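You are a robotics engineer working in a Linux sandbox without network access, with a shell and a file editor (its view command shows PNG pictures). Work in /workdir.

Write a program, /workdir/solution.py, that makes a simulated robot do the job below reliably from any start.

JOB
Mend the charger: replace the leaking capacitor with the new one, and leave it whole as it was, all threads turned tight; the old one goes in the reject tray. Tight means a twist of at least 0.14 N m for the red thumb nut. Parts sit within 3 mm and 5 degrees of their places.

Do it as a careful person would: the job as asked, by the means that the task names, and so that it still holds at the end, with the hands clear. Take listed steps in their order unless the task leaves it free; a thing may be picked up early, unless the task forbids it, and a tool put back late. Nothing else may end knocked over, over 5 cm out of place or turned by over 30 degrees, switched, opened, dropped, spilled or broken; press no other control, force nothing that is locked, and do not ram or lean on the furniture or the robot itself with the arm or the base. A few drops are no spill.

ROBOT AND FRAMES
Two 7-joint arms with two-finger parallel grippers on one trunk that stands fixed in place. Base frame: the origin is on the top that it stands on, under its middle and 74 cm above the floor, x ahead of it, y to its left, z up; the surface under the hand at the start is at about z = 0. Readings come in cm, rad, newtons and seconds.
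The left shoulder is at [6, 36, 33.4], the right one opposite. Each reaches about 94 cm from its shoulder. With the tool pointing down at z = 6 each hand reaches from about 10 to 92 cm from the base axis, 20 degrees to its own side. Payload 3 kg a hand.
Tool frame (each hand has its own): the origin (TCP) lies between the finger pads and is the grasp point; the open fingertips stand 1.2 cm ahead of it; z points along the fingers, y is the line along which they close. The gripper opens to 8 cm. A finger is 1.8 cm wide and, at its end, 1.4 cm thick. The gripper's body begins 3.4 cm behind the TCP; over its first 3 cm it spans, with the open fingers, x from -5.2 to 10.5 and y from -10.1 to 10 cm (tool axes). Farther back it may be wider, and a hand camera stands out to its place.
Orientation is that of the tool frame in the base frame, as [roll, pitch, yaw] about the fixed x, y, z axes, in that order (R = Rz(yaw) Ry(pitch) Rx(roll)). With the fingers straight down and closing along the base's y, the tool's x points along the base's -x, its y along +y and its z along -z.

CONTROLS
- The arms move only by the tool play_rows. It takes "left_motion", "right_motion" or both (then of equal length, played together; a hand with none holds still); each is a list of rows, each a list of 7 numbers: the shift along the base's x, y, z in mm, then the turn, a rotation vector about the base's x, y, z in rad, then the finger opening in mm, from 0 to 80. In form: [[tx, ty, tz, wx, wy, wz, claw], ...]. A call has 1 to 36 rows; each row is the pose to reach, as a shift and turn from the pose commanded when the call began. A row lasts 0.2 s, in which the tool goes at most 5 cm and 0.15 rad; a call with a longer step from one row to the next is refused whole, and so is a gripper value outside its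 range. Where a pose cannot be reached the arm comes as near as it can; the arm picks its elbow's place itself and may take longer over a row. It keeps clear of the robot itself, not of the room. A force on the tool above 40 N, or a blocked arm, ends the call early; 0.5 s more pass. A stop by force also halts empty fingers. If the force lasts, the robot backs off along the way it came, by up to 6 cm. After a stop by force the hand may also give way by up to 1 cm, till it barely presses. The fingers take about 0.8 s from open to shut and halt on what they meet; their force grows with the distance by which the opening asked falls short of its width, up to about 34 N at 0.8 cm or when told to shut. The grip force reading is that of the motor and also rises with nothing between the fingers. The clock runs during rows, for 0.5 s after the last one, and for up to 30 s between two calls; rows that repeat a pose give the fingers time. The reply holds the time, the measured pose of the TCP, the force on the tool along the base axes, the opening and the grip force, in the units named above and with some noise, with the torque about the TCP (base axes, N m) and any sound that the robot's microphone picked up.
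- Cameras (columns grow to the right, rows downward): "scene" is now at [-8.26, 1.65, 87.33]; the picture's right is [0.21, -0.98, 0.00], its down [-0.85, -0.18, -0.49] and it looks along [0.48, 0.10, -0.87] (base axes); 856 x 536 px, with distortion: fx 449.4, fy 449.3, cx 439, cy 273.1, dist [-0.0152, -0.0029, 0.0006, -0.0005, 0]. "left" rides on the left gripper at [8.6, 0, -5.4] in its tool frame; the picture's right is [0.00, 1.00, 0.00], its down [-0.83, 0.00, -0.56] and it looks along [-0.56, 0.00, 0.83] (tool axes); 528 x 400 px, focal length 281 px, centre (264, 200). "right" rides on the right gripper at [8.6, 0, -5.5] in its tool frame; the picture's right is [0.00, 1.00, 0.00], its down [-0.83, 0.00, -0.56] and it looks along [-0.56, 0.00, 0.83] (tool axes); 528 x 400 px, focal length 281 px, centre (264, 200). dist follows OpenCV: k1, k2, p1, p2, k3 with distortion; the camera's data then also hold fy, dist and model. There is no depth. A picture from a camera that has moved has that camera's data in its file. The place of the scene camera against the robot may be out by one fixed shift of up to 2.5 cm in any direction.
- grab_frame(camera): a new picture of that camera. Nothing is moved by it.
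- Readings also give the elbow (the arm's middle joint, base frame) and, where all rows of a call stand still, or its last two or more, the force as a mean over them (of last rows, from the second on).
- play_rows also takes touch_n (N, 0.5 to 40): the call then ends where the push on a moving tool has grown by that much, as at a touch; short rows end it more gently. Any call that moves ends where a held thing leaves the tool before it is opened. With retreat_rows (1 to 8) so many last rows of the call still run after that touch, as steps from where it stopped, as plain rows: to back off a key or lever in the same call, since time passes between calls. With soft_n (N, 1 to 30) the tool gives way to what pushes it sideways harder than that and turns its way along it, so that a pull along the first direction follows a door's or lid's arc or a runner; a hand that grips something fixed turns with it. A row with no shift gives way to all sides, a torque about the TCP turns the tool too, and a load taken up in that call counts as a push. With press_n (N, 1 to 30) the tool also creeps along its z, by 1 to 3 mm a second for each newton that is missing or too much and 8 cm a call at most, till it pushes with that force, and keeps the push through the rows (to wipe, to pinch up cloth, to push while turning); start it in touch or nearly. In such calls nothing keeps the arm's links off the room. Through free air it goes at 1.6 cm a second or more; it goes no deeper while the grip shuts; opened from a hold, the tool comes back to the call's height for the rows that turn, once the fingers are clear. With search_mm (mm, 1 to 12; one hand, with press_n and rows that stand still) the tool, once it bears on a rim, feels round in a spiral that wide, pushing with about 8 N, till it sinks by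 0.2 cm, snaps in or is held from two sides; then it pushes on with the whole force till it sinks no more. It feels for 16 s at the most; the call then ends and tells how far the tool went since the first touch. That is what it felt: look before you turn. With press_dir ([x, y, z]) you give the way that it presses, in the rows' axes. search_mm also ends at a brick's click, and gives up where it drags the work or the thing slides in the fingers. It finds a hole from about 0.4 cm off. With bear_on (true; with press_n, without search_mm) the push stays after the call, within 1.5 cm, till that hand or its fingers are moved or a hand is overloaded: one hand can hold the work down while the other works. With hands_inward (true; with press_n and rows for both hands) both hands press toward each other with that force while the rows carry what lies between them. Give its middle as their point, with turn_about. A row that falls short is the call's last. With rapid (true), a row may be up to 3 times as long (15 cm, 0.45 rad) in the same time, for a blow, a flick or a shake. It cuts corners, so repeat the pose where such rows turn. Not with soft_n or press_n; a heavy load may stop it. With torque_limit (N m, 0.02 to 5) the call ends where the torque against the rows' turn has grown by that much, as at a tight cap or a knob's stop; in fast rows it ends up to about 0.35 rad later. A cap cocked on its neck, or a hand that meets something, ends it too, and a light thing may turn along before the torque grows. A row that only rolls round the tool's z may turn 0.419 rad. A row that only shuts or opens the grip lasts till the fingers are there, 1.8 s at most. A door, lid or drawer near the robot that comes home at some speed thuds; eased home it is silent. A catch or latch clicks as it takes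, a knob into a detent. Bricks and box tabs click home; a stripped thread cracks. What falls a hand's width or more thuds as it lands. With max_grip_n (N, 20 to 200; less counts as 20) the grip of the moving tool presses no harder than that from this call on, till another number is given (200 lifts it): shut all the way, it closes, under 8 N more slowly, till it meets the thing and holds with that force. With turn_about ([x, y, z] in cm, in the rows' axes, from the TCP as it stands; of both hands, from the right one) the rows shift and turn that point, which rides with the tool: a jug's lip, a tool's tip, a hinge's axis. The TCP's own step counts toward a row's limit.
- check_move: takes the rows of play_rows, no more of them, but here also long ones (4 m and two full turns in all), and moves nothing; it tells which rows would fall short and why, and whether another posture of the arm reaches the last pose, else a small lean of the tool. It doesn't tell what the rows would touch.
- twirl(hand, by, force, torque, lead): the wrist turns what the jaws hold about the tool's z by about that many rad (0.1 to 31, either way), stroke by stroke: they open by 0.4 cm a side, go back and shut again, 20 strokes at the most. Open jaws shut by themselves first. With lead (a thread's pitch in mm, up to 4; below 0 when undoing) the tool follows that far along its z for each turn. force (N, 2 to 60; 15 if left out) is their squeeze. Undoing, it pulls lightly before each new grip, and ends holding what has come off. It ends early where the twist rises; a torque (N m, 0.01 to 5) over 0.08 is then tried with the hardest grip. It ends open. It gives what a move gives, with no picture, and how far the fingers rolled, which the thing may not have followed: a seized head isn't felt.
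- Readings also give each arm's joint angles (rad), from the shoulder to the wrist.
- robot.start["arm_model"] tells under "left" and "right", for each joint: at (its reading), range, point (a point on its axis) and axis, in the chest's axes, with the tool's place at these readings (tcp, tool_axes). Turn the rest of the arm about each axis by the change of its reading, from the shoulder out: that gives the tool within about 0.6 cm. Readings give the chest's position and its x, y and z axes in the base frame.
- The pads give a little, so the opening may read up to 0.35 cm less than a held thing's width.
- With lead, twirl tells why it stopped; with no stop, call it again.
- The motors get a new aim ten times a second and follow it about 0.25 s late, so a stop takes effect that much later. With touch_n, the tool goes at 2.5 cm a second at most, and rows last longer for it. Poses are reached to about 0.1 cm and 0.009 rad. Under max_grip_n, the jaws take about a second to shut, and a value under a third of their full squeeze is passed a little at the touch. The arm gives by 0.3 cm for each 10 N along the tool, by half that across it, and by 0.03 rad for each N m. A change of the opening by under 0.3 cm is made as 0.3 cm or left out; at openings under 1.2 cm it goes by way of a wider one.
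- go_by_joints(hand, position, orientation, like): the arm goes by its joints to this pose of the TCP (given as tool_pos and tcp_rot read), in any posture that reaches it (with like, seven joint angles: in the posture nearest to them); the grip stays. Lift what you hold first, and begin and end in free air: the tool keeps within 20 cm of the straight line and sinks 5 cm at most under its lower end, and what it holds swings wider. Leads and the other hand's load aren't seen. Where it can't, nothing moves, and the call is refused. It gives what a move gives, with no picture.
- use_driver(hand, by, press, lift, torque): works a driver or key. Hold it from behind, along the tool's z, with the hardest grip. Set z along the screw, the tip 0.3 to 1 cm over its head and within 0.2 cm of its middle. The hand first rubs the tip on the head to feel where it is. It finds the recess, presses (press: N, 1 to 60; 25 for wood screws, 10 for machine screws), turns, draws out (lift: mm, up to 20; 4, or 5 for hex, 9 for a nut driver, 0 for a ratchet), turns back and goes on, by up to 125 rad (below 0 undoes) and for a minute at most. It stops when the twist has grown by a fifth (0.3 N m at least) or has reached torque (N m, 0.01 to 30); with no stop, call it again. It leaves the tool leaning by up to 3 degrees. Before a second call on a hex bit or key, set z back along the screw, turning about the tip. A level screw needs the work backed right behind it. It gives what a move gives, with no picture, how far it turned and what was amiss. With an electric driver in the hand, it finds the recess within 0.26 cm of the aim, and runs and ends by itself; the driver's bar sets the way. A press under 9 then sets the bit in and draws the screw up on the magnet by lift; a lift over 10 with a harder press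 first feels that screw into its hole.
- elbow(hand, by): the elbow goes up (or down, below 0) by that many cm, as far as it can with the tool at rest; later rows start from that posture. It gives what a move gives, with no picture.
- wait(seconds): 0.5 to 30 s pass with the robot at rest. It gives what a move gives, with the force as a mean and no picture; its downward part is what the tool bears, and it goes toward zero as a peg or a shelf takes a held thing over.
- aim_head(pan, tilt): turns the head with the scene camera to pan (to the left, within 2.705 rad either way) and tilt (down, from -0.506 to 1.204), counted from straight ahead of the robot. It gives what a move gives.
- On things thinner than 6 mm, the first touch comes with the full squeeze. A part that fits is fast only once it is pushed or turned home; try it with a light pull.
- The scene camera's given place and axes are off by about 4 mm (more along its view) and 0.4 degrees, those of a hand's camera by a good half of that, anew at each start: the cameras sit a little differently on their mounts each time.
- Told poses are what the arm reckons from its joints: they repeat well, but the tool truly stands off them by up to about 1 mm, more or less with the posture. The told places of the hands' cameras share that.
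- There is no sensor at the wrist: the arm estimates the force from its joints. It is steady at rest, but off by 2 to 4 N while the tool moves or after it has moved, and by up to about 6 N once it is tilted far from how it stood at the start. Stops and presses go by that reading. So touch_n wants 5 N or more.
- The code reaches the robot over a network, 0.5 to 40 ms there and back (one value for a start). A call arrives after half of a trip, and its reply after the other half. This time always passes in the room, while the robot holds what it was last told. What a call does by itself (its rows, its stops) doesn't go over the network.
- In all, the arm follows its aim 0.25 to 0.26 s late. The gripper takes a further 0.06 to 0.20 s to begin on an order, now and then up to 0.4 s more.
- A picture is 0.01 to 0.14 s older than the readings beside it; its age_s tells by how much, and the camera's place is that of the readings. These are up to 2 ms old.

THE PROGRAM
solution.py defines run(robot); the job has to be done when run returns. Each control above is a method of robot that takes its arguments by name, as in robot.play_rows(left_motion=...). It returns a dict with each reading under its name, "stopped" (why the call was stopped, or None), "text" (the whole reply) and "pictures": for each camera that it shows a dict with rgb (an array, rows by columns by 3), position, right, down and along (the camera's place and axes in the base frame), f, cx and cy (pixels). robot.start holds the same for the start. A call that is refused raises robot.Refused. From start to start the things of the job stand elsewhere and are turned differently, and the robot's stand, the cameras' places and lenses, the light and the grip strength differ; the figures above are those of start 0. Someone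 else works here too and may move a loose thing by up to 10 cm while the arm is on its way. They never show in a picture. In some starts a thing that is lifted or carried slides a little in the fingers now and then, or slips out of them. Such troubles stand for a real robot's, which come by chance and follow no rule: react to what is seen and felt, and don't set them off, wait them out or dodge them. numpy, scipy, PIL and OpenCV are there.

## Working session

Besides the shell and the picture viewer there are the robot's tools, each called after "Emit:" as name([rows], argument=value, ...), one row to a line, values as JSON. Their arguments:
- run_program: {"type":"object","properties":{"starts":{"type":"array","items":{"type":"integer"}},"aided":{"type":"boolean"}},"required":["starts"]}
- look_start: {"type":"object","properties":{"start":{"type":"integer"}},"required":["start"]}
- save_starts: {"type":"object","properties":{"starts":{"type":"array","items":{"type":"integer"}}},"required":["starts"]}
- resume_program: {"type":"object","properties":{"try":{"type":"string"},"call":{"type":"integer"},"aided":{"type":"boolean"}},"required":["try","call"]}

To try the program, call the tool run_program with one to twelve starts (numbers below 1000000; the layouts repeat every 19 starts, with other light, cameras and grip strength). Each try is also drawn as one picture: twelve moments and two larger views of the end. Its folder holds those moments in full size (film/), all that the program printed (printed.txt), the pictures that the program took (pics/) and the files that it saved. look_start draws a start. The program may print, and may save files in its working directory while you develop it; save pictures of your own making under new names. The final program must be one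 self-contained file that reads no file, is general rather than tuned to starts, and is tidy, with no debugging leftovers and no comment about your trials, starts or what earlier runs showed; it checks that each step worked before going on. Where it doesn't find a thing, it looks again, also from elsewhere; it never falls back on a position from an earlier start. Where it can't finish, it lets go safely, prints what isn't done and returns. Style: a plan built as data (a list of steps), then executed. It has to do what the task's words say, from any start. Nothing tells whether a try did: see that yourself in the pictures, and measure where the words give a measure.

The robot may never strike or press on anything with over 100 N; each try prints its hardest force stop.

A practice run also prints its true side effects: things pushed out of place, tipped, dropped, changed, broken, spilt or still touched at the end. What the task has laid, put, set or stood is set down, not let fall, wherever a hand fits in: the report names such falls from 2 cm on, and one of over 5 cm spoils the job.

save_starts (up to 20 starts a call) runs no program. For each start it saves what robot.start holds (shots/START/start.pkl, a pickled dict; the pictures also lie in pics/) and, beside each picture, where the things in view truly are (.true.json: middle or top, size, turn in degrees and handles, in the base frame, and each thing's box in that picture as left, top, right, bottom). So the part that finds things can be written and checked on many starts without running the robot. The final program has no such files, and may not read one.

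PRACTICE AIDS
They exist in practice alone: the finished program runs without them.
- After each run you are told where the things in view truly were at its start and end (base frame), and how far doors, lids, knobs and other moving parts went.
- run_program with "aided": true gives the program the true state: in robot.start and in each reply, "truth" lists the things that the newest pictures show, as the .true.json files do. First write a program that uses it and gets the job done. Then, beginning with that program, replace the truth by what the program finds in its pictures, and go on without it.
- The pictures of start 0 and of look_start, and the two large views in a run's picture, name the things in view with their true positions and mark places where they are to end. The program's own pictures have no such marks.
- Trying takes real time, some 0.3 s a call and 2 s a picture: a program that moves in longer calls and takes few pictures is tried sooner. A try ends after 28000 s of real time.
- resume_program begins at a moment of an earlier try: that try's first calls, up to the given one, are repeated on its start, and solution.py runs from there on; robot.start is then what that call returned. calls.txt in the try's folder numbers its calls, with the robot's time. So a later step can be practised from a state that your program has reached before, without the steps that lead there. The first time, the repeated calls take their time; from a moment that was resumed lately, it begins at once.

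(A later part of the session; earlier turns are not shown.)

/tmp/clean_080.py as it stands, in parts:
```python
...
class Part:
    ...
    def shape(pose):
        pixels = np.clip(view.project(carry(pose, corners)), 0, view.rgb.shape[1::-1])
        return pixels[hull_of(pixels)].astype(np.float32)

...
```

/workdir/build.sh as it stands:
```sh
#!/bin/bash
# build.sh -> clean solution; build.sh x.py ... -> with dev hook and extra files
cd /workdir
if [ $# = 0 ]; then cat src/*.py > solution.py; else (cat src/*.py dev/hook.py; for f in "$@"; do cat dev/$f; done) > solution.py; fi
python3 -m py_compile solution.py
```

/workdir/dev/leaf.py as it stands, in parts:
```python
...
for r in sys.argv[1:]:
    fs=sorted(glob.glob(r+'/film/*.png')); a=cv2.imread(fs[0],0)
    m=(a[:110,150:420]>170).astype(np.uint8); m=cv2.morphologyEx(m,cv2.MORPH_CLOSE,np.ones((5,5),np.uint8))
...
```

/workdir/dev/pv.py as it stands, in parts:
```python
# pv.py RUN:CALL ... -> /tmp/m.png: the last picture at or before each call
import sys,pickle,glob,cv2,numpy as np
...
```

Emit:
run_program(starts=[236,237,238,239,240,241,242,243,244,245,246,247])

```text
start 236: the program ran to its end; ended at 1330 s after 581 calls; force stops 0; side effects: none; picture: runs/080_start236/film.png
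truly, at the start (base frame, cm): regulator board middle [27.8, 20.0, 7.9], turned -90.0 degrees; spacer sleeve middle [27.8, 25.8, 8.5], turned -90.0 degrees; slotted guard middle [27.8, 20.0, 9.5], turned -90.0 degrees; new capacitor middle [11.7, 13.9, 1.5], turned -145.0 degrees; red thumb nut middle [27.8, 25.8, 10.9], turned -90.0 degrees; red thumb nut middle [27.8, 14.2, 10.9], turned -90.0 degrees; leaking capacitor middle [27.8, 20.0, 4.2], turned -90.0 degrees; reject tray top [32.8, 2.9, 0.4], turned 95.0 degrees; charger leaflet middle [53.2, 13.8, 13.3], turned -98.0 degrees; charger middle [31.0, 20.0, 5.6], turned -90.0 degrees; reject tray middle [32.8, 2.9, 1.4], turned -85.0 degrees
truly, at the end (base frame, cm): regulator board middle [27.7, 20.2, 7.9], turned -91.0 degrees; slotted guard middle [27.7, 20.2, 9.4], turned -91.0 degrees; new capacitor middle [27.7, 20.2, 4.2], turned 90.0 degrees; red thumb nut middle [27.8, 25.9, 10.9], turned -159.0 degrees; red thumb nut middle [27.6, 14.3, 10.9], turned 67.0 degrees; leaking capacitor middle [31.9, 3.7, 1.9], turned -73.0 degrees; reject tray top [32.8, 2.9, 0.4], turned 95.0 degrees; wiring chart middle [59.9, -43.0, 13.3], turned -90.0 degrees
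The charger is mended.

start 237: the program ran to its end; ended at 1401 s after 637 calls; force stops 0; side effects: none; picture: runs/080_start237/film.png
truly, at the start (base frame, cm): regulator board middle [32.8, 25.0, 7.9], turned -90.0 degrees; slotted guard middle [32.8, 25.0, 9.5], turned -90.0 degrees; new capacitor middle [20.2, 21.4, 1.5], turned 86.0 degrees; red thumb nut middle [32.8, 30.8, 10.9], turned -90.0 degrees; red thumb nut middle [32.8, 19.2, 10.9], turned -90.0 degrees; leaking capacitor middle [32.8, 25.0, 4.2], turned -90.0 degrees; reject tray top [39.5, 6.7, 0.4], turned 72.0 degrees; charger leaflet middle [61.2, 26.4, 13.3], turned -93.0 degrees; reject tray middle [39.5, 6.7, 1.4], turned -108.0 degrees; charger middle [36.0, 25.0, 5.6], turned -90.0 degrees
truly, at the end (base frame, cm): regulator board middle [32.8, 25.0, 7.9], turned -89.0 degrees; spacer sleeve middle [32.7, 30.8, 8.5], turned 83.0 degrees; slotted guard middle [32.7, 25.1, 9.4], turned -89.0 degrees; new capacitor middle [32.7, 25.0, 4.2], turned 91.0 degrees; red thumb nut middle [32.7, 30.8, 10.9], turned -155.0 degrees; red thumb nut middle [32.8, 19.2, 10.9], turned 74.0 degrees; leaking capacitor middle [38.8, 7.4, 1.9], turned 83.0 degrees; reject tray top [39.5, 6.7, 0.4], turned 72.0 degrees; wiring chart middle [64.9, -38.0, 13.3], turned -90.0 degrees
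While trying to put the second sleeve back: the second sleeve slipped out of the fingers.
The charger is mended.

start 238: the program ran to its end; ended at 1467 s after 643 calls; force stops 0; side effects: none; picture: runs/080_start238/film.png
truly, at the start (base frame, cm): regulator board middle [27.8, 15.0, 7.9], turned -90.0 degrees; slotted guard middle [27.8, 15.0, 9.5], turned -90.0 degrees; new capacitor middle [17.9, 13.3, 1.5], turned 37.0 degrees; red thumb nut middle [27.8, 20.8, 10.9], turned -90.0 degrees; red thumb nut middle [27.8, 9.2, 10.9], turned -90.0 degrees; leaking capacitor middle [27.8, 15.0, 4.2], turned -90.0 degrees; reject tray top [34.0, -5.5, 0.4], turned 86.0 degrees; charger leaflet middle [54.3, 11.9, 13.3], turned -95.0 degrees; reject tray middle [34.0, -5.5, 1.4], turned -94.0 degrees; charger middle [31.0, 15.0, 5.6], turned -90.0 degrees; capacitor holder middle [19.8, -2.3, 0.6], turned -101.0 degrees; red plug middle [31.3, -26.2, 0.7], turned -20.0 degrees; yellow plug middle [27.6, -23.4, 0.7], turned -20.0 degrees
truly, at the end (base frame, cm): regulator board middle [27.7, 15.1, 7.9], turned -90.0 degrees; spacer sleeve middle [27.6, 9.3, 8.5], turned -91.0 degrees; slotted guard middle [27.7, 15.1, 9.4], turned -90.0 degrees; new capacitor middle [27.7, 15.1, 4.2], turned 89.0 degrees; red thumb nut middle [27.8, 20.9, 10.9], turned -112.0 degrees; red thumb nut middle [27.7, 9.3, 10.9], turned 55.0 degrees; leaking capacitor middle [33.2, -4.5, 1.9], turned -83.0 degrees; reject tray top [34.0, -5.5, 0.4], turned 86.0 degrees; wiring chart middle [59.9, -48.0, 13.3], turned -90.0 degrees; red plug middle [31.3, -26.2, 0.7], turned -20.0 degrees; yellow plug middle [27.6, -23.4, 0.7], turned -20.0 degrees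; black plug middle [23.7, -24.2, 0.7], turned -20.0 degrees; white plug middle [20.0, -25.4, 0.7], turned -20.0 degrees
While trying to turn the second thumb nut tight: the second nut is not where it was.
The charger is mended.

start 239: the program ran to its end; ended at 1329 s after 577 calls; force stops 0; side effects: none; picture: runs/080_start239/film.png
truly, at the start (base frame, cm): regulator board middle [32.8, 15.0, 7.9], turned -90.0 degrees; slotted guard middle [32.8, 15.0, 9.5], turned -90.0 degrees; new capacitor middle [11.5, 0.7, 1.5], turned 174.0 degrees; red thumb nut middle [32.8, 20.8, 10.9], turned -90.0 degrees; red thumb nut middle [32.8, 9.2, 10.9], turned -90.0 degrees; leaking capacitor middle [32.8, 15.0, 4.2], turned -90.0 degrees; reject tray top [38.2, -5.0, 0.4], turned 86.0 degrees; charger leaflet middle [58.7, 7.9, 13.3], turned -91.0 degrees; reject tray middle [38.2, -5.0, 1.4], turned -94.0 degrees; charger middle [36.0, 15.0, 5.6], turned -90.0 degrees; red plug middle [36.3, -26.2, 0.7], turned -20.0 degrees; yellow plug middle [32.6, -23.4, 0.7], turned -20.0 degrees
truly, at the end (base frame, cm): regulator board middle [32.5, 15.0, 7.9], turned -89.0 degrees; slotted guard middle [32.5, 15.0, 9.4], turned -89.0 degrees; new capacitor middle [32.5, 15.0, 4.2], turned 90.0 degrees; red thumb nut middle [32.5, 20.7, 10.9], turned -150.0 degrees; red thumb nut middle [32.6, 9.1, 10.9], turned 31.0 degrees; leaking capacitor middle [38.1, -6.8, 1.9], turned -173.0 degrees; reject tray top [38.2, -5.0, 0.4], turned 86.0 degrees; wiring chart middle [64.9, -48.0, 13.3], turned -90.0 degrees; red plug middle [36.3, -26.2, 0.7], turned -20.0 degrees; white plug middle [25.0, -25.4, 0.7], turned -20.0 degrees; black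 plug middle [28.7, -24.2, 0.7], turned -20.0 degrees; yellow plug middle [32.6, -23.4, 0.7], turned -20.0 degrees
While trying to put the leaking capacitor in the reject tray: the old capacitor slipped out of the fingers.
The charger is mended.

start 240: the program ran to its end; ended at 1323 s after 581 calls; force stops 0; side effects: none; picture: runs/080_start240/film.png
truly, at the start (base frame, cm): regulator board middle [32.8, 20.0, 7.9], turned -90.0 degrees; slotted guard middle [32.8, 20.0, 9.5], turned -90.0 degrees; new capacitor middle [23.8, 24.5, 1.5], turned -41.0 degrees; red thumb nut middle [32.8, 25.8, 10.9], turned -90.0 degrees; red thumb nut middle [32.8, 14.2, 10.9], turned -90.0 degrees; leaking capacitor middle [32.8, 20.0, 4.2], turned -90.0 degrees; reject tray top [43.1, -0.6, 0.4], turned 95.0 degrees; charger leaflet middle [61.9, 18.5, 13.3], turned -86.0 degrees; reject tray middle [43.1, -0.6, 1.4], turned -85.0 degrees; charger middle [36.0, 20.0, 5.6], turned -90.0 degrees; capacitor holder middle [30.6, -0.7, 0.6], turned -75.0 degrees
truly, at the end (base frame, cm): regulator board middle [32.7, 20.1, 7.9], turned -90.0 degrees; spacer sleeve middle [32.8, 25.8, 8.5], turned -96.0 degrees; slotted guard middle [32.8, 20.1, 9.4], turned -90.0 degrees; new capacitor middle [32.7, 20.0, 4.2], turned 90.0 degrees; red thumb nut middle [32.7, 25.8, 10.9], turned 152.0 degrees; red thumb nut middle [32.7, 14.2, 10.9], turned 74.0 degrees; leaking capacitor middle [42.0, 0.3, 1.9], turned -76.0 degrees; reject tray top [43.1, -0.6, 0.4], turned 95.0 degrees; wiring chart middle [64.9, -43.0, 13.3], turned -90.0 degrees
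The charger is mended.

start 241: the program ran to its end; ended at 1379 s after 599 calls; force stops 0; side effects: none; picture: runs/080_start241/film.png
truly, at the start (base frame, cm): regulator board middle [27.8, 25.0, 7.9], turned -90.0 degrees; slotted guard middle [27.8, 25.0, 9.5], turned -90.0 degrees; new capacitor middle [36.6, 43.4, 1.5], turned -31.0 degrees; red thumb nut middle [27.8, 30.8, 10.9], turned -90.0 degrees; red thumb nut middle [27.8, 19.2, 10.9], turned -90.0 degrees; reject tray top [32.1, 5.7, 0.4], turned 87.0 degrees; charger leaflet middle [54.2, 20.5, 13.3], turned -100.0 degrees; reject tray middle [32.1, 5.7, 1.4], turned -93.0 degrees; charger middle [31.0, 25.0, 5.6], turned -90.0 degrees; red plug middle [31.3, -16.2, 0.7], turned -20.0 degrees
truly, at the end (base frame, cm): regulator board middle [27.7, 25.1, 7.9], turned -91.0 degrees; slotted guard middle [27.6, 25.1, 9.4], turned -91.0 degrees; new capacitor middle [27.6, 25.1, 4.2], turned 90.0 degrees; red thumb nut middle [27.7, 30.8, 10.9], turned -152.0 degrees; red thumb nut middle [27.6, 19.2, 10.9], turned 54.0 degrees; leaking capacitor middle [31.3, 5.9, 1.9], turned -80.0 degrees; reject tray top [32.1, 5.7, 0.4], turned 87.0 degrees; wiring chart middle [59.9, -38.0, 13.3], turned -90.0 degrees
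The charger is mended.

start 242: the program ran to its end; ended at 1303 s after 555 calls; force stops 0; side effects: none; picture: runs/080_start242/film.png
truly, at the start (base frame, cm): regulator board middle [32.8, 15.0, 7.9], turned -90.0 degrees; slotted guard middle [32.8, 15.0, 9.5], turned -90.0 degrees; new capacitor middle [17.6, -0.6, 1.5], turned 77.0 degrees; red thumb nut middle [32.8, 20.8, 10.9], turned -90.0 degrees; red thumb nut middle [32.8, 9.2, 10.9], turned -90.0 degrees; leaking capacitor middle [32.8, 15.0, 4.2], turned -90.0 degrees; reject tray top [39.7, -8.2, 0.4], turned 112.0 degrees; charger leaflet middle [57.8, 15.6, 13.3], turned -89.0 degrees; charger middle [36.0, 15.0, 5.6], turned -90.0 degrees; wiring chart middle [64.9, -48.0, 13.3], turned -90.0 degrees; reject tray middle [39.7, -8.2, 1.4], turned -68.0 degrees
truly, at the end (base frame, cm): regulator board middle [32.6, 15.0, 7.9], turned -90.0 degrees; spacer sleeve middle [32.6, 20.8, 8.5], turned -96.0 degrees; slotted guard middle [32.6, 15.0, 9.4], turned -90.0 degrees; new capacitor middle [32.7, 15.0, 4.2], turned 91.0 degrees; red thumb nut middle [32.6, 20.8, 10.9], turned -150.0 degrees; red thumb nut middle [32.7, 9.2, 10.9], turned 31.0 degrees; leaking capacitor middle [39.1, -8.7, 1.9], turned -50.0 degrees; reject tray top [39.7, -8.2, 0.4], turned 112.0 degrees; wiring chart middle [64.9, -48.0, 13.3], turned -90.0 degrees; red plug middle [36.3, -26.2, 0.7], turned -20.0 degrees; white plug middle [25.0, -25.4, 0.7], turned -20.0 degrees; black plug middle [28.7, -24.2, 0.7], turned -20.0 degrees; yellow plug middle [32.6, -23.4, 0.7], turned -20.0 degrees
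The charger is mended.

start 243: the program ran to its end; ended at 1309 s after 566 calls; force stops 0; side effects: none; picture: runs/080_start243/film.png
truly, at the start (base frame, cm): regulator board middle [32.8, 15.0, 7.9], turned -90.0 degrees; slotted guard middle [32.8, 15.0, 9.5], turned -90.0 degrees; new capacitor middle [22.9, 23.0, 1.5], turned 166.0 degrees; red thumb nut middle [32.8, 20.8, 10.9], turned -90.0 degrees; red thumb nut middle [32.8, 9.2, 10.9], turned -90.0 degrees; leaking capacitor middle [32.8, 15.0, 4.2], turned -90.0 degrees; reject tray top [39.6, -2.9, 0.4], turned 90.0 degrees; reject tray middle [39.6, -2.9, 1.4], turned -90.0 degrees; charger leaflet middle [59.6, 20.4, 13.3], turned -83.0 degrees; charger middle [36.0, 15.0, 5.6], turned -90.0 degrees
truly, at the end (base frame, cm): regulator board middle [32.7, 15.1, 7.9], turned -89.0 degrees; spacer sleeve middle [32.7, 9.2, 8.5], turned -88.0 degrees; slotted guard middle [32.8, 15.0, 9.4], turned -90.0 degrees; new capacitor middle [32.7, 15.0, 4.2], turned 90.0 degrees; red thumb nut middle [32.7, 20.8, 10.9], turned -148.0 degrees; red thumb nut middle [32.7, 9.2, 10.9], turned 80.0 degrees; leaking capacitor middle [40.3, -4.0, 1.9], turned 24.0 degrees; reject tray top [39.6, -2.9, 0.4], turned 90.0 degrees; wiring chart middle [64.9, -48.0, 13.3], turned -90.0 degrees; red plug middle [36.3, -26.2, 0.7], turned -20.0 degrees; white plug middle [25.0, -25.4, 0.7], turned -20.0 degrees; black plug middle [28.7, -24.2, 0.7], turned -20.0 degrees; yellow plug middle [32.6, -23.4, 0.7], turned -20.0 degrees
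The charger is mended.

start 244: the program ran to its end; ended at 1333 s after 586 calls; force stops 0; side effects: none; picture: runs/080_start244/film.png
truly, at the start (base frame, cm): regulator board middle [22.8, 20.0, 7.9], turned -90.0 degrees; slotted guard middle [22.8, 20.0, 9.5], turned -90.0 degrees; new capacitor middle [11.3, 17.3, 1.5], turned -106.0 degrees; red thumb nut middle [22.8, 25.8, 10.9], turned -90.0 degrees; red thumb nut middle [22.8, 14.2, 10.9], turned -90.0 degrees; reject tray top [27.9, -0.5, 0.4], turned 86.0 degrees; charger leaflet middle [46.4, 26.0, 13.3], turned -87.0 degrees; charger middle [26.0, 20.0, 5.6], turned -90.0 degrees; reject tray middle [27.9, -0.5, 1.4], turned -94.0 degrees
truly, at the end (base frame, cm): regulator board middle [22.7, 20.1, 7.9], turned -90.0 degrees; slotted guard middle [22.7, 20.1, 9.4], turned -90.0 degrees; new capacitor middle [22.7, 20.0, 4.2], turned 90.0 degrees; red thumb nut middle [22.7, 25.8, 10.9], turned -150.0 degrees; red thumb nut middle [22.8, 14.2, 10.9], turned 95.0 degrees; leaking capacitor middle [28.6, 0.4, 1.9], turned 6.0 degrees; reject tray top [27.9, -0.5, 0.4], turned 86.0 degrees; wiring chart middle [54.9, -43.0, 13.3], turned -90.0 degrees
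The charger is mended.

start 245: the program ran to its end; ended at 1292 s after 550 calls; force stops 0; side effects: none; picture: runs/080_start245/film.png
truly, at the start (base frame, cm): regulator board middle [32.8, 15.0, 7.9], turned -90.0 degrees; slotted guard middle [32.8, 15.0, 9.5], turned -90.0 degrees; new capacitor middle [24.1, -9.1, 1.5], turned 48.0 degrees; red thumb nut middle [32.8, 20.8, 10.9], turned -90.0 degrees; red thumb nut middle [32.8, 9.2, 10.9], turned -90.0 degrees; leaking capacitor middle [32.8, 15.0, 4.2], turned -90.0 degrees; reject tray top [39.2, -6.0, 0.4], turned 101.0 degrees; charger leaflet middle [60.6, 20.9, 13.3], turned -97.0 degrees; charger middle [36.0, 15.0, 5.6], turned -90.0 degrees
truly, at the end (base frame, cm): regulator board middle [32.7, 15.1, 7.9], turned -90.0 degrees; slotted guard middle [32.7, 15.1, 9.4], turned -90.0 degrees; new capacitor middle [32.7, 15.0, 4.2], turned 90.0 degrees; red thumb nut middle [32.6, 20.8, 10.9], turned -151.0 degrees; red thumb nut middle [32.6, 9.2, 10.9], turned 76.0 degrees; leaking capacitor middle [38.0, -7.2, 1.9], turned 17.0 degrees; reject tray top [39.2, -6.0, 0.4], turned 101.0 degrees; wiring chart middle [64.9, -48.0, 13.3], turned -90.0 degrees; red plug middle [36.3, -26.2, 0.7], turned -20.0 degrees; white plug middle [25.0, -25.4, 0.7], turned -20.0 degrees; black plug middle [28.7, -24.2, 0.7], turned -20.0 degrees; yellow plug middle [32.6, -23.4, 0.7], turned -20.0 degrees
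The charger is mended.

start 246: the program ran to its end; ended at 1296 s after 557 calls; force stops 0; side effects: none; picture: runs/080_start246/film.png
truly, at the start (base frame, cm): regulator board middle [32.8, 20.0, 7.9], turned -90.0 degrees; slotted guard middle [32.8, 20.0, 9.5], turned -90.0 degrees; new capacitor middle [28.3, -4.9, 1.5], turned 101.0 degrees; red thumb nut middle [32.8, 25.8, 10.9], turned -90.0 degrees; red thumb nut middle [32.8, 14.2, 10.9], turned -90.0 degrees; leaking capacitor middle [32.8, 20.0, 4.2], turned -90.0 degrees; reject tray top [38.5, 1.6, 0.4], turned 95.0 degrees; charger leaflet middle [58.0, 10.7, 13.3], turned -82.0 degrees; reject tray middle [38.5, 1.6, 1.4], turned -85.0 degrees; red plug middle [36.3, -21.2, 0.7], turned -20.0 degrees; charger middle [36.0, 20.0, 5.6], turned -90.0 degrees; yellow plug middle [32.6, -18.4, 0.7], turned -20.0 degrees; black plug middle [28.7, -19.2, 0.7], turned -20.0 degrees
truly, at the end (base frame, cm): regulator board middle [32.6, 20.0, 7.9], turned -90.0 degrees; slotted guard middle [32.6, 20.0, 9.4], turned -89.0 degrees; new capacitor middle [32.6, 20.0, 4.2], turned 90.0 degrees; red thumb nut middle [32.6, 25.7, 10.9], turned -157.0 degrees; red thumb nut middle [32.7, 14.1, 10.9], turned 69.0 degrees; leaking capacitor middle [37.6, 2.8, 1.9], turned -81.0 degrees; reject tray top [38.5, 1.6, 0.4], turned 95.0 degrees; wiring chart middle [64.9, -43.0, 13.3], turned -90.0 degrees
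The charger is mended.

start 247: the program ran to its end; ended at 1313 s after 578 calls; force stops 0; side effects: none; picture: runs/080_start247/film.png
truly, at the start (base frame, cm): regulator board middle [32.8, 15.0, 7.9], turned -90.0 degrees; slotted guard middle [32.8, 15.0, 9.5], turned -90.0 degrees; new capacitor middle [24.1, 18.1, 1.5], turned 151.0 degrees; red thumb nut middle [32.8, 20.8, 10.9], turned -90.0 degrees; red thumb nut middle [32.8, 9.2, 10.9], turned -90.0 degrees; leaking capacitor middle [32.8, 15.0, 4.2], turned -90.0 degrees; reject tray top [38.5, -1.2, 0.4], turned 97.0 degrees; charger leaflet middle [56.7, 16.8, 13.3], turned -89.0 degrees; reject tray middle [38.5, -1.2, 1.4], turned -83.0 degrees
truly, at the end (base frame, cm): regulator board middle [32.5, 15.0, 7.9], turned -90.0 degrees; spacer sleeve middle [32.6, 9.2, 8.5], turned -92.0 degrees; slotted guard middle [32.5, 15.0, 9.4], turned -90.0 degrees; new capacitor middle [32.5, 14.9, 4.2], turned 90.0 degrees; red thumb nut middle [32.5, 20.7, 10.9], turned -151.0 degrees; red thumb nut middle [32.5, 9.1, 10.9], turned 31.0 degrees; leaking capacitor middle [37.6, -0.7, 1.9], turned -73.0 degrees; reject tray top [38.5, -1.2, 0.4], turned 97.0 degrees; wiring chart middle [64.9, -48.0, 13.3], turned -90.0 degrees; red plug middle [36.3, -26.2, 0.7], turned -20.0 degrees; white plug middle [25.0, -25.4, 0.7], turned -20.0 degrees; black plug middle [28.7, -24.2, 0.7], turned -20.0 degrees; yellow plug middle [32.6, -23.4, 0.7], turned -20.0 degrees
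The charger is mended.
```

```bash
cd /workdir; python3 - <<'E'
import cv2,glob,numpy as np
ims=[]
for r in sorted(glob.glob('runs/080_*')):
    im=cv2.imread(sorted(glob.glob(r+'/film/*.png'))[-1]); h,w=im.shape[:2]
    c=im[int(h*.2):int(h*.72),int(w*.25):int(w*.68)]; c=cv2.resize(c,(330,250),interpolation=cv2.INTER_CUBIC); cv2.putText(c,r[-3:],(4,14),0,.5,(0,255,255),1); ims.append(c)
cv2.imwrite('/tmp/m.png',np.vstack([np.hstack(ims[i:i+4]) for i in (0,4,8)]))
E
```

```text
(no output)
```

View /tmp/m.png

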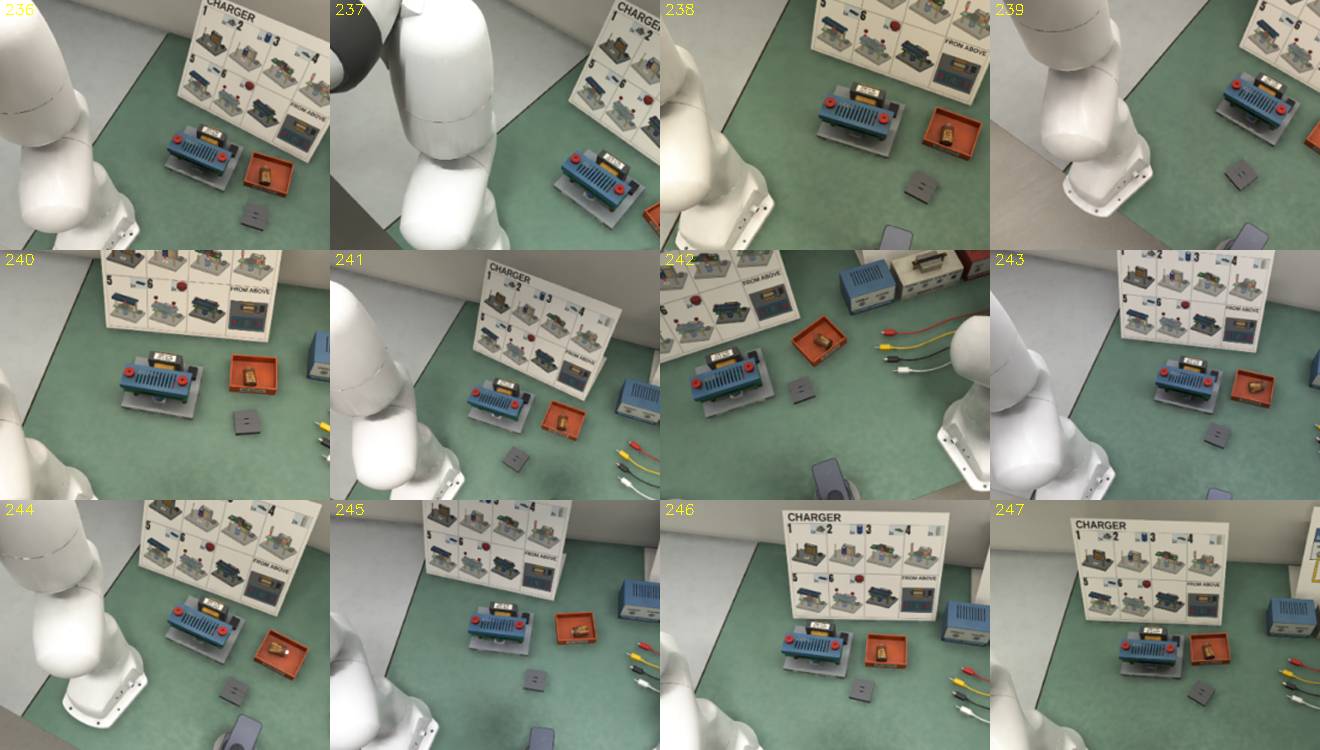

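```bash
cd /workdir; grep -c "slipped" runs/0[4-8]*/printed.txt | grep -v ":0" | sed -e 's/.*start//' -e 's/\/printed.txt//' | awk -F: '{n[$1]+=$2; r[$1]++} END{for(k in n) printf "%s(L%d):%d/%d ",k,k%19,n[k],r[k]}'; echo; ./build.sh full.py
```

```text
34(L15):1/1 42(L4):6/1 48(L10):1/1 58(L1):3/1 60(L3):4/2 64(L7):1/1 65(L8):1/1 73(L16):1/1 76(L0):5/2 77(L1):1/1 85(L9):1/1 100(L5):3/1 106(L11):1/1 130(L16):3/2 137(L4):5/3 149(L16):2/2 156(L4):2/2 175(L4):1/1 201(L11):2/1 205(L15):1/1 211(L2):1/1 213(L4):1/1 228(L0):1/1 229(L1):7/5 232(L4):2/1 235(L7):2/1 237(L9):1/1 239(L11):1/1 
```

Emit:
run_program(starts=[58,100,201,205,211,213,232,235,237,239,106,85], aided=true)

```text
start 58: the program ran to its end; ended at 1337 s after 577 calls; force stops 0; side effects: none; picture: runs/081_start58/film.png
truly, at the start (base frame, cm): regulator board middle [22.8, 15.0, 7.9], turned -90.0 degrees; slotted guard middle [22.8, 15.0, 9.5], turned -90.0 degrees; new capacitor middle [12.3, 9.3, 1.5], turned 173.0 degrees; red thumb nut middle [22.8, 20.8, 10.9], turned -90.0 degrees; red thumb nut middle [22.8, 9.2, 10.9], turned -90.0 degrees; leaking capacitor middle [22.8, 15.0, 4.2], turned -90.0 degrees; reject tray top [34.2, -1.0, 0.4], turned 89.0 degrees; charger leaflet middle [51.0, 14.0, 13.3], turned -89.0 degrees; reject tray middle [34.2, -1.0, 1.4], turned -91.0 degrees
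truly, at the end (base frame, cm): regulator board middle [22.6, 15.0, 7.9], turned -90.0 degrees; slotted guard middle [22.6, 15.0, 9.4], turned -90.0 degrees; new capacitor middle [22.7, 14.9, 4.2], turned 91.0 degrees; red thumb nut middle [22.7, 20.7, 10.9], turned 51.0 degrees; red thumb nut middle [22.7, 9.1, 10.9], turned 89.0 degrees; leaking capacitor middle [33.4, -0.2, 1.9], turned -81.0 degrees; reject tray top [34.2, -1.0, 0.4], turned 89.0 degrees; wiring chart middle [54.9, -48.0, 13.3], turned -90.0 degrees; red plug middle [26.3, -26.2, 0.7], turned -20.0 degrees
577 The charger is mended.

start 100: the program ran to its end; ended at 1314 s after 560 calls; force stops 0; side effects: none; picture: runs/081_start100/film.png
truly, at the start (base frame, cm): regulator board middle [22.8, 15.0, 7.9], turned -90.0 degrees; slotted guard middle [22.8, 15.0, 9.5], turned -90.0 degrees; new capacitor middle [12.5, -9.7, 1.5], turned 101.0 degrees; red thumb nut middle [22.8, 20.8, 10.9], turned -90.0 degrees; red thumb nut middle [22.8, 9.2, 10.9], turned -90.0 degrees; reject tray top [29.3, -5.5, 0.4], turned 84.0 degrees; charger leaflet middle [49.1, 6.4, 13.3], turned -81.0 degrees; reject tray middle [29.3, -5.5, 1.4], turned -96.0 degrees; charger middle [26.0, 15.0, 5.6], turned -90.0 degrees; red plug middle [26.3, -26.2, 0.7], turned -20.0 degrees; yellow plug middle [22.6, -23.4, 0.7], turned -20.0 degrees
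truly, at the end (base frame, cm): regulator board middle [22.6, 15.0, 7.9], turned -90.0 degrees; slotted guard middle [22.6, 15.0, 9.4], turned -90.0 degrees; new capacitor middle [22.6, 15.0, 4.2], turned 90.0 degrees; red thumb nut middle [22.6, 20.7, 10.9], turned 59.0 degrees; red thumb nut middle [22.6, 9.1, 10.9], turned 104.0 degrees; leaking capacitor middle [28.3, -4.7, 1.9], turned 32.0 degrees; reject tray top [29.3, -5.5, 0.4], turned 84.0 degrees; wiring chart middle [54.9, -48.0, 13.3], turned -90.0 degrees; red plug middle [26.3, -26.2, 0.7], turned -20.0 degrees
560 The charger is mended.

start 201: the program ran to its end; ended at 1375 s after 579 calls; force stops 0; side effects: none; picture: runs/081_start201/film.png
truly, at the start (base frame, cm): regulator board middle [32.8, 15.0, 7.9], turned -90.0 degrees; slotted guard middle [32.8, 15.0, 9.5], turned -90.0 degrees; new capacitor middle [11.5, 0.7, 1.5], turned 174.0 degrees; red thumb nut middle [32.8, 20.8, 10.9], turned -90.0 degrees; red thumb nut middle [32.8, 9.2, 10.9], turned -90.0 degrees; leaking capacitor middle [32.8, 15.0, 4.2], turned -90.0 degrees; reject tray top [38.2, -5.0, 0.4], turned 86.0 degrees; charger leaflet middle [58.7, 7.9, 13.3], turned -91.0 degrees; charger middle [36.0, 15.0, 5.6], turned -90.0 degrees; reject tray middle [38.2, -5.0, 1.4], turned -94.0 degrees; red plug middle [36.3, -26.2, 0.7], turned -20.0 degrees; yellow plug middle [32.6, -23.4, 0.7], turned -20.0 degrees; black plug middle [28.7, -24.2, 0.7], turned -20.0 degrees; white plug middle [25.0, -25.4, 0.7], turned -20.0 degrees; wiring chart middle [64.9, -48.0, 13.3], turned -90.0 degrees
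truly, at the end (base frame, cm): regulator board middle [32.5, 15.1, 7.9], turned -90.0 degrees; slotted guard middle [32.5, 15.1, 9.4], turned -90.0 degrees; new capacitor middle [32.6, 15.0, 4.2], turned 90.0 degrees; red thumb nut middle [32.6, 20.8, 10.9], turned -155.0 degrees; red thumb nut middle [32.6, 9.2, 10.9], turned 72.0 degrees; leaking capacitor middle [37.4, -5.2, 1.9], turned -78.0 degrees; reject tray top [38.2, -5.0, 0.4], turned 86.0 degrees; wiring chart middle [64.9, -48.0, 13.3], turned -90.0 degrees; red plug middle [36.3, -26.2, 0.7], turned -20.0 degrees; white plug middle [25.0, -25.4, 0.7], turned -20.0 degrees; black plug middle [28.7, -24.2, 0.7], turned -20.0 degrees; yellow plug middle [32.6, -23.4, 0.7], turned -20.0 degrees
579 The charger is mended.

start 205: the program ran to its end; ended at 1440 s after 690 calls; force stops 0; side effects: none; picture: runs/081_start205/film.png
truly, at the start (base frame, cm): regulator board middle [32.8, 15.0, 7.9], turned -90.0 degrees; spacer sleeve middle [32.8, 20.8, 8.5], turned -90.0 degrees; slotted guard middle [32.8, 15.0, 9.5], turned -90.0 degrees; new capacitor middle [22.9, 23.0, 1.5], turned 166.0 degrees; red thumb nut middle [32.8, 20.8, 10.9], turned -90.0 degrees; red thumb nut middle [32.8, 9.2, 10.9], turned -90.0 degrees; leaking capacitor middle [32.8, 15.0, 4.2], turned -90.0 degrees; reject tray top [39.6, -2.9, 0.4], turned 90.0 degrees; charger leaflet middle [59.6, 20.4, 13.3], turned -83.0 degrees; reject tray middle [39.6, -2.9, 1.4], turned -90.0 degrees; charger middle [36.0, 15.0, 5.6], turned -90.0 degrees
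truly, at the end (base frame, cm): regulator board middle [32.7, 15.1, 7.9], turned -91.0 degrees; spacer sleeve middle [32.7, 20.9, 8.5], turned 172.0 degrees; slotted guard middle [32.6, 15.1, 9.4], turned -91.0 degrees; new capacitor middle [32.7, 15.0, 4.2], turned -90.0 degrees; red thumb nut middle [32.7, 20.8, 10.9], turned -110.0 degrees; red thumb nut middle [32.6, 9.2, 10.9], turned 53.0 degrees; leaking capacitor middle [38.7, -3.7, 1.9], turned 10.0 degrees; reject tray top [39.6, -2.9, 0.4], turned 90.0 degrees; wiring chart middle [64.9, -48.0, 13.3], turned -90.0 degrees; red plug middle [36.3, -26.2, 0.7], turned -20.0 degrees; white plug middle [25.0, -25.4, 0.7], turned -20.0 degrees; black plug middle [28.7, -24.2, 0.7], turned -20.0 degrees; yellow plug middle [32.6, -23.4, 0.7], turned -20.0 degrees
281 While trying to plug in the new capacitor: the new capacitor slipped out of the fingers.
422 While trying to put the second sleeve back: the second sleeve slipped out of the fingers.
552 While trying to turn the second thumb nut tight: the second nut slipped out of the fingers.
690 The charger is mended.

start 211: the program ran to its end; ended at 1322 s after 581 calls; force stops 0; side effects: none; picture: runs/081_start211/film.png
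truly, at the start (base frame, cm): regulator board middle [32.8, 15.0, 7.9], turned -90.0 degrees; slotted guard middle [32.8, 15.0, 9.5], turned -90.0 degrees; new capacitor middle [25.0, -8.4, 1.5], turned 135.0 degrees; red thumb nut middle [32.8, 20.8, 10.9], turned -90.0 degrees; red thumb nut middle [32.8, 9.2, 10.9], turned -90.0 degrees; leaking capacitor middle [32.8, 15.0, 4.2], turned -90.0 degrees; reject tray top [41.8, -3.3, 0.4], turned 97.0 degrees; charger leaflet middle [59.4, 10.4, 13.3], turned -90.0 degrees; reject tray middle [41.8, -3.3, 1.4], turned -83.0 degrees; wiring chart middle [64.9, -48.0, 13.3], turned -90.0 degrees
truly, at the end (base frame, cm): regulator board middle [32.7, 15.1, 7.9], turned -90.0 degrees; spacer sleeve middle [32.6, 9.3, 8.5], turned -91.0 degrees; slotted guard middle [32.7, 15.1, 9.4], turned -91.0 degrees; new capacitor middle [32.7, 15.1, 4.2], turned 90.0 degrees; red thumb nut middle [32.7, 20.8, 10.9], turned -57.0 degrees; red thumb nut middle [32.7, 9.2, 10.9], turned 67.0 degrees; leaking capacitor middle [40.6, -2.5, 1.9], turned -72.0 degrees; reject tray top [41.8, -3.3, 0.4], turned 97.0 degrees; wiring chart middle [64.9, -48.0, 13.3], turned -90.0 degrees; red plug middle [36.3, -26.2, 0.7], turned -20.0 degrees; white plug middle [25.0, -25.4, 0.7], turned -20.0 degrees; black plug middle [28.7, -24.2, 0.7], turned -20.0 degrees; yellow plug middle [32.6, -23.4, 0.7], turned -20.0 degrees
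128 While trying to undo the second thumb nut: the second nut slipped out of the fingers.
581 The charger is mended.

start 213: the program ran to its end; ended at 1542 s after 711 calls; force stops 0; side effects: none; picture: runs/081_start213/film.png
truly, at the start (base frame, cm): regulator board middle [22.8, 20.0, 7.9], turned -90.0 degrees; slotted guard middle [22.8, 20.0, 9.5], turned -90.0 degrees; new capacitor middle [15.2, -2.1, 1.5], turned 16.0 degrees; red thumb nut middle [22.8, 25.8, 10.9], turned -90.0 degrees; red thumb nut middle [22.8, 14.2, 10.9], turned -90.0 degrees; leaking capacitor middle [22.8, 20.0, 4.2], turned -90.0 degrees; reject tray top [29.2, -1.9, 0.4], turned 74.0 degrees; charger leaflet middle [49.5, 22.4, 13.3], turned -81.0 degrees; reject tray middle [29.2, -1.9, 1.4], turned -106.0 degrees; charger middle [26.0, 20.0, 5.6], turned -90.0 degrees; red plug middle [26.3, -21.2, 0.7], turned -20.0 degrees; yellow plug middle [22.6, -18.4, 0.7], turned -20.0 degrees
truly, at the end (base frame, cm): regulator board middle [22.6, 20.0, 7.9], turned -90.0 degrees; spacer sleeve middle [22.6, 25.8, 8.5], turned -97.0 degrees; slotted guard middle [22.6, 20.1, 9.4], turned -90.0 degrees; new capacitor middle [22.6, 20.0, 4.2], turned -90.0 degrees; red thumb nut middle [22.7, 25.8, 10.9], turned -154.0 degrees; red thumb nut middle [22.7, 14.2, 10.9], turned 100.0 degrees; leaking capacitor middle [30.7, 1.2, 1.9], turned -98.0 degrees; reject tray top [29.3, -1.9, 0.4], turned 74.0 degrees; wiring chart middle [54.9, -43.0, 13.3], turned -90.0 degrees
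322 While trying to plug in the new capacitor: the new capacitor slipped out of the fingers.
493 While trying to put the second sleeve back: the second sleeve does not go down.
711 The charger is mended.

start 232: the program ran to its end; ended at 1413 s after 629 calls; force stops 0; side effects: none; picture: runs/081_start232/film.png
truly, at the start (base frame, cm): regulator board middle [22.8, 20.0, 7.9], turned -90.0 degrees; slotted guard middle [22.8, 20.0, 9.5], turned -90.0 degrees; new capacitor middle [15.2, -2.1, 1.5], turned 16.0 degrees; red thumb nut middle [22.8, 25.8, 10.9], turned -90.0 degrees; red thumb nut middle [22.8, 14.2, 10.9], turned -90.0 degrees; reject tray top [29.2, -1.9, 0.4], turned 74.0 degrees; charger leaflet middle [49.5, 22.4, 13.3], turned -81.0 degrees; reject tray middle [29.2, -1.9, 1.4], turned -106.0 degrees
truly, at the end (base frame, cm): regulator board middle [22.7, 20.2, 7.9], turned -90.0 degrees; slotted guard middle [22.7, 20.2, 9.4], turned -90.0 degrees; new capacitor middle [22.7, 20.1, 4.2], turned 90.0 degrees; red thumb nut middle [22.7, 25.9, 10.9], turned 48.0 degrees; red thumb nut middle [22.7, 14.3, 10.9], turned 75.0 degrees; leaking capacitor middle [30.1, -2.6, 1.9], turned 88.0 degrees; reject tray top [29.2, -1.9, 0.4], turned 74.0 degrees; wiring chart middle [54.9, -43.0, 13.3], turned -90.0 degrees
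124 While trying to undo the second thumb nut: the second nut slipped out of the fingers.
137 While trying to undo the second thumb nut: the second nut has dropped onto its stud.
223 While trying to lift off the second sleeve: the second sleeve slipped out of the fingers.
248 While trying to lift off the second sleeve: the second sleeve has dropped onto its stud.
629 The charger is mended.

start 235: the program ran to its end; ended at 1349 s after 584 calls; force stops 0; side effects: none; picture: runs/081_start235/film.png
truly, at the start (base frame, cm): regulator board middle [32.8, 15.0, 7.9], turned -90.0 degrees; slotted guard middle [32.8, 15.0, 9.5], turned -90.0 degrees; new capacitor middle [18.4, 9.8, 1.5], turned 77.0 degrees; red thumb nut middle [32.8, 20.8, 10.9], turned -90.0 degrees; red thumb nut middle [32.8, 9.2, 10.9], turned -90.0 degrees; leaking capacitor middle [32.8, 15.0, 4.2], turned -90.0 degrees; reject tray top [40.2, -3.4, 0.4], turned 89.0 degrees; charger leaflet middle [59.1, 11.1, 13.3], turned -85.0 degrees; reject tray middle [40.2, -3.4, 1.4], turned -91.0 degrees; charger middle [36.0, 15.0, 5.6], turned -90.0 degrees; capacitor holder middle [30.5, 0.4, 0.6], turned -102.0 degrees
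truly, at the end (base frame, cm): regulator board middle [32.6, 15.1, 7.9], turned -90.0 degrees; slotted guard middle [32.5, 15.1, 9.4], turned -90.0 degrees; new capacitor middle [32.6, 15.0, 4.2], turned 91.0 degrees; red thumb nut middle [32.6, 20.8, 10.9], turned -152.0 degrees; red thumb nut middle [32.6, 9.2, 10.9], turned 26.0 degrees; leaking capacitor middle [42.6, -3.6, 2.8], turned 178.0 degrees; reject tray top [40.2, -3.4, 0.4], turned 89.0 degrees; wiring chart middle [64.9, -48.0, 13.3], turned -90.0 degrees; red plug middle [36.3, -26.2, 0.7], turned -20.0 degrees; white plug middle [25.0, -25.4, 0.7], turned -20.0 degrees; black plug middle [28.7, -24.2, 0.7], turned -20.0 degrees; yellow plug middle [32.6, -23.4, 0.7], turned -20.0 degrees
252 While trying to put the leaking capacitor in the reject tray: the old capacitor slipped out of the fingers.
584 The charger is mended.

start 237: the program ran to its end; ended at 1330 s after 580 calls; force stops 0; side effects: none; picture: runs/081_start237/film.png
truly, at the start (base frame, cm): regulator board middle [32.8, 25.0, 7.9], turned -90.0 degrees; slotted guard middle [32.8, 25.0, 9.5], turned -90.0 degrees; new capacitor middle [20.2, 21.4, 1.5], turned 86.0 degrees; red thumb nut middle [32.8, 30.8, 10.9], turned -90.0 degrees; red thumb nut middle [32.8, 19.2, 10.9], turned -90.0 degrees; leaking capacitor middle [32.8, 25.0, 4.2], turned -90.0 degrees; reject tray top [39.5, 6.7, 0.4], turned 72.0 degrees; charger leaflet middle [61.2, 26.4, 13.3], turned -93.0 degrees; reject tray middle [39.5, 6.7, 1.4], turned -108.0 degrees; charger middle [36.0, 25.0, 5.6], turned -90.0 degrees
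truly, at the end (base frame, cm): regulator board middle [32.8, 25.1, 7.9], turned -90.0 degrees; slotted guard middle [32.7, 25.1, 9.4], turned -90.0 degrees; new capacitor middle [32.7, 24.9, 4.2], turned 90.0 degrees; red thumb nut middle [32.7, 30.8, 10.9], turned -153.0 degrees; red thumb nut middle [32.7, 19.2, 10.9], turned 70.0 degrees; leaking capacitor middle [39.1, 6.9, 1.9], turned 81.0 degrees; reject tray top [39.5, 6.7, 0.4], turned 72.0 degrees; wiring chart middle [64.9, -38.0, 13.3], turned -90.0 degrees
580 The charger is mended.

start 239: the program ran to its end; ended at 1401 s after 657 calls; force stops 0; side effects: none; picture: runs/081_start239/film.png
truly, at the start (base frame, cm): regulator board middle [32.8, 15.0, 7.9], turned -90.0 degrees; slotted guard middle [32.8, 15.0, 9.5], turned -90.0 degrees; new capacitor middle [11.5, 0.7, 1.5], turned 174.0 degrees; red thumb nut middle [32.8, 20.8, 10.9], turned -90.0 degrees; red thumb nut middle [32.8, 9.2, 10.9], turned -90.0 degrees; leaking capacitor middle [32.8, 15.0, 4.2], turned -90.0 degrees; reject tray top [38.2, -5.0, 0.4], turned 86.0 degrees; charger leaflet middle [58.7, 7.9, 13.3], turned -91.0 degrees; reject tray middle [38.2, -5.0, 1.4], turned -94.0 degrees; charger middle [36.0, 15.0, 5.6], turned -90.0 degrees; red plug middle [36.3, -26.2, 0.7], turned -20.0 degrees; yellow plug middle [32.6, -23.4, 0.7], turned -20.0 degrees
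truly, at the end (base frame, cm): regulator board middle [32.6, 15.1, 7.9], turned -90.0 degrees; slotted guard middle [32.7, 15.1, 9.4], turned -90.0 degrees; new capacitor middle [32.6, 15.0, 4.2], turned 90.0 degrees; red thumb nut middle [32.6, 20.8, 10.9], turned -116.0 degrees; red thumb nut middle [32.6, 9.2, 10.9], turned 76.0 degrees; leaking capacitor middle [37.4, -3.4, 1.9], turned 94.0 degrees; reject tray top [38.2, -5.0, 0.4], turned 86.0 degrees; wiring chart middle [64.9, -48.0, 13.3], turned -90.0 degrees; red plug middle [36.3, -26.2, 0.7], turned -20.0 degrees; white plug middle [25.0, -25.4, 0.7], turned -20.0 degrees; black plug middle [28.7, -24.2, 0.7], turned -20.0 degrees; yellow plug middle [32.6, -23.4, 0.7], turned -20.0 degrees
152 While trying to lift off the guard: the guard slipped out of the fingers.
176 While trying to lift off the guard: the guard slipped out of the fingers.
515 While trying to turn the second thumb nut tight: the second nut slipped out of the fingers.
657 The charger is mended.

start 106: the program ran to its end; ended at 1332 s after 575 calls; force stops 0; side effects: none; picture: runs/081_start106/film.png
truly, at the start (base frame, cm): regulator board middle [32.8, 15.0, 7.9], turned -90.0 degrees; slotted guard middle [32.8, 15.0, 9.5], turned -90.0 degrees; new capacitor middle [11.5, 0.7, 1.5], turned 174.0 degrees; red thumb nut middle [32.8, 20.8, 10.9], turned -90.0 degrees; red thumb nut middle [32.8, 9.2, 10.9], turned -90.0 degrees; leaking capacitor middle [32.8, 15.0, 4.2], turned -90.0 degrees; reject tray top [38.2, -5.0, 0.4], turned 86.0 degrees; charger leaflet middle [58.7, 7.9, 13.3], turned -91.0 degrees; reject tray middle [38.2, -5.0, 1.4], turned -94.0 degrees; charger middle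 [36.0, 15.0, 5.6], turned -90.0 degrees
truly, at the end (base frame, cm): regulator board middle [32.6, 14.9, 7.9], turned -90.0 degrees; slotted guard middle [32.6, 15.0, 9.4], turned -90.0 degrees; new capacitor middle [32.6, 14.9, 4.2], turned 91.0 degrees; red thumb nut middle [32.6, 20.7, 10.9], turned -148.0 degrees; red thumb nut middle [32.7, 9.1, 10.9], turned 13.0 degrees; leaking capacitor middle [38.8, -4.2, 1.9], turned -61.0 degrees; reject tray top [38.2, -5.0, 0.4], turned 86.0 degrees; wiring chart middle [64.9, -48.0, 13.3], turned -90.0 degrees; red plug middle [36.3, -26.2, 0.7], turned -20.0 degrees; white plug middle [25.0, -25.4, 0.7], turned -20.0 degrees; black plug middle [28.7, -24.2, 0.7], turned -20.0 degrees; yellow plug middle [32.6, -23.4, 0.7], turned -20.0 degrees
575 The charger is mended.

start 85: the program ran to its end; ended at 1426 s after 619 calls; force stops 0; side effects: none; picture: runs/081_start85/film.png
truly, at the start (base frame, cm): regulator board middle [32.8, 25.0, 7.9], turned -90.0 degrees; slotted guard middle [32.8, 25.0, 9.5], turned -90.0 degrees; new capacitor middle [20.3, 21.4, 1.5], turned 86.0 degrees; red thumb nut middle [32.8, 30.8, 10.9], turned -90.0 degrees; red thumb nut middle [32.8, 19.2, 10.9], turned -90.0 degrees; leaking capacitor middle [32.8, 25.0, 4.2], turned -90.0 degrees; reject tray top [39.5, 6.7, 0.4], turned 72.0 degrees; charger leaflet middle [61.2, 26.4, 13.3], turned -93.0 degrees; reject tray middle [39.5, 6.7, 1.4], turned -108.0 degrees; charger middle [36.0, 25.0, 5.6], turned -90.0 degrees
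truly, at the end (base frame, cm): regulator board middle [32.7, 25.1, 7.9], turned -90.0 degrees; slotted guard middle [32.7, 25.1, 9.4], turned -90.0 degrees; new capacitor middle [32.6, 24.9, 4.2], turned 90.0 degrees; red thumb nut middle [32.6, 30.8, 10.9], turned 37.0 degrees; red thumb nut middle [32.7, 19.2, 10.9], turned 78.0 degrees; leaking capacitor middle [39.4, 5.7, 1.9], turned -4.0 degrees; reject tray top [39.5, 6.7, 0.4], turned 72.0 degrees; wiring chart middle [64.9, -38.0, 13.3], turned -90.0 degrees
121 While trying to undo the second thumb nut: the second nut slipped out of the fingers.
134 While trying to undo the second thumb nut: the second nut has dropped onto its stud.
309 While trying to plug in the new capacitor: something lies where the new capacitor was to go.
315 While trying to plug in the new capacitor: something lies where the new capacitor was to go.
619 The charger is mended.
```

```bash
cd /workdir; cat build.sh; ./build.sh; cmp solution.py /tmp/clean_080.py && echo SAME; diff -r src /tmp/src_080 && echo SRC_SAME; wc -l solution.py; python3 -m py_compile solution.py && echo COMPILES; grep -nE "open\(|pickle|imwrite|truth|\.save\(|np\.load" solution.py | head
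```

```text
#!/bin/bash
# build.sh -> clean solution; build.sh x.py ... -> with dev hook and extra files
cd /workdir
if [ $# = 0 ]; then cat src/*.py > solution.py; else (cat src/*.py dev/hook.py; for f in "$@"; do cat dev/$f; done) > solution.py; fi
python3 -m py_compile solution.py
SAME
SRC_SAME
1842 solution.py
COMPILES
```

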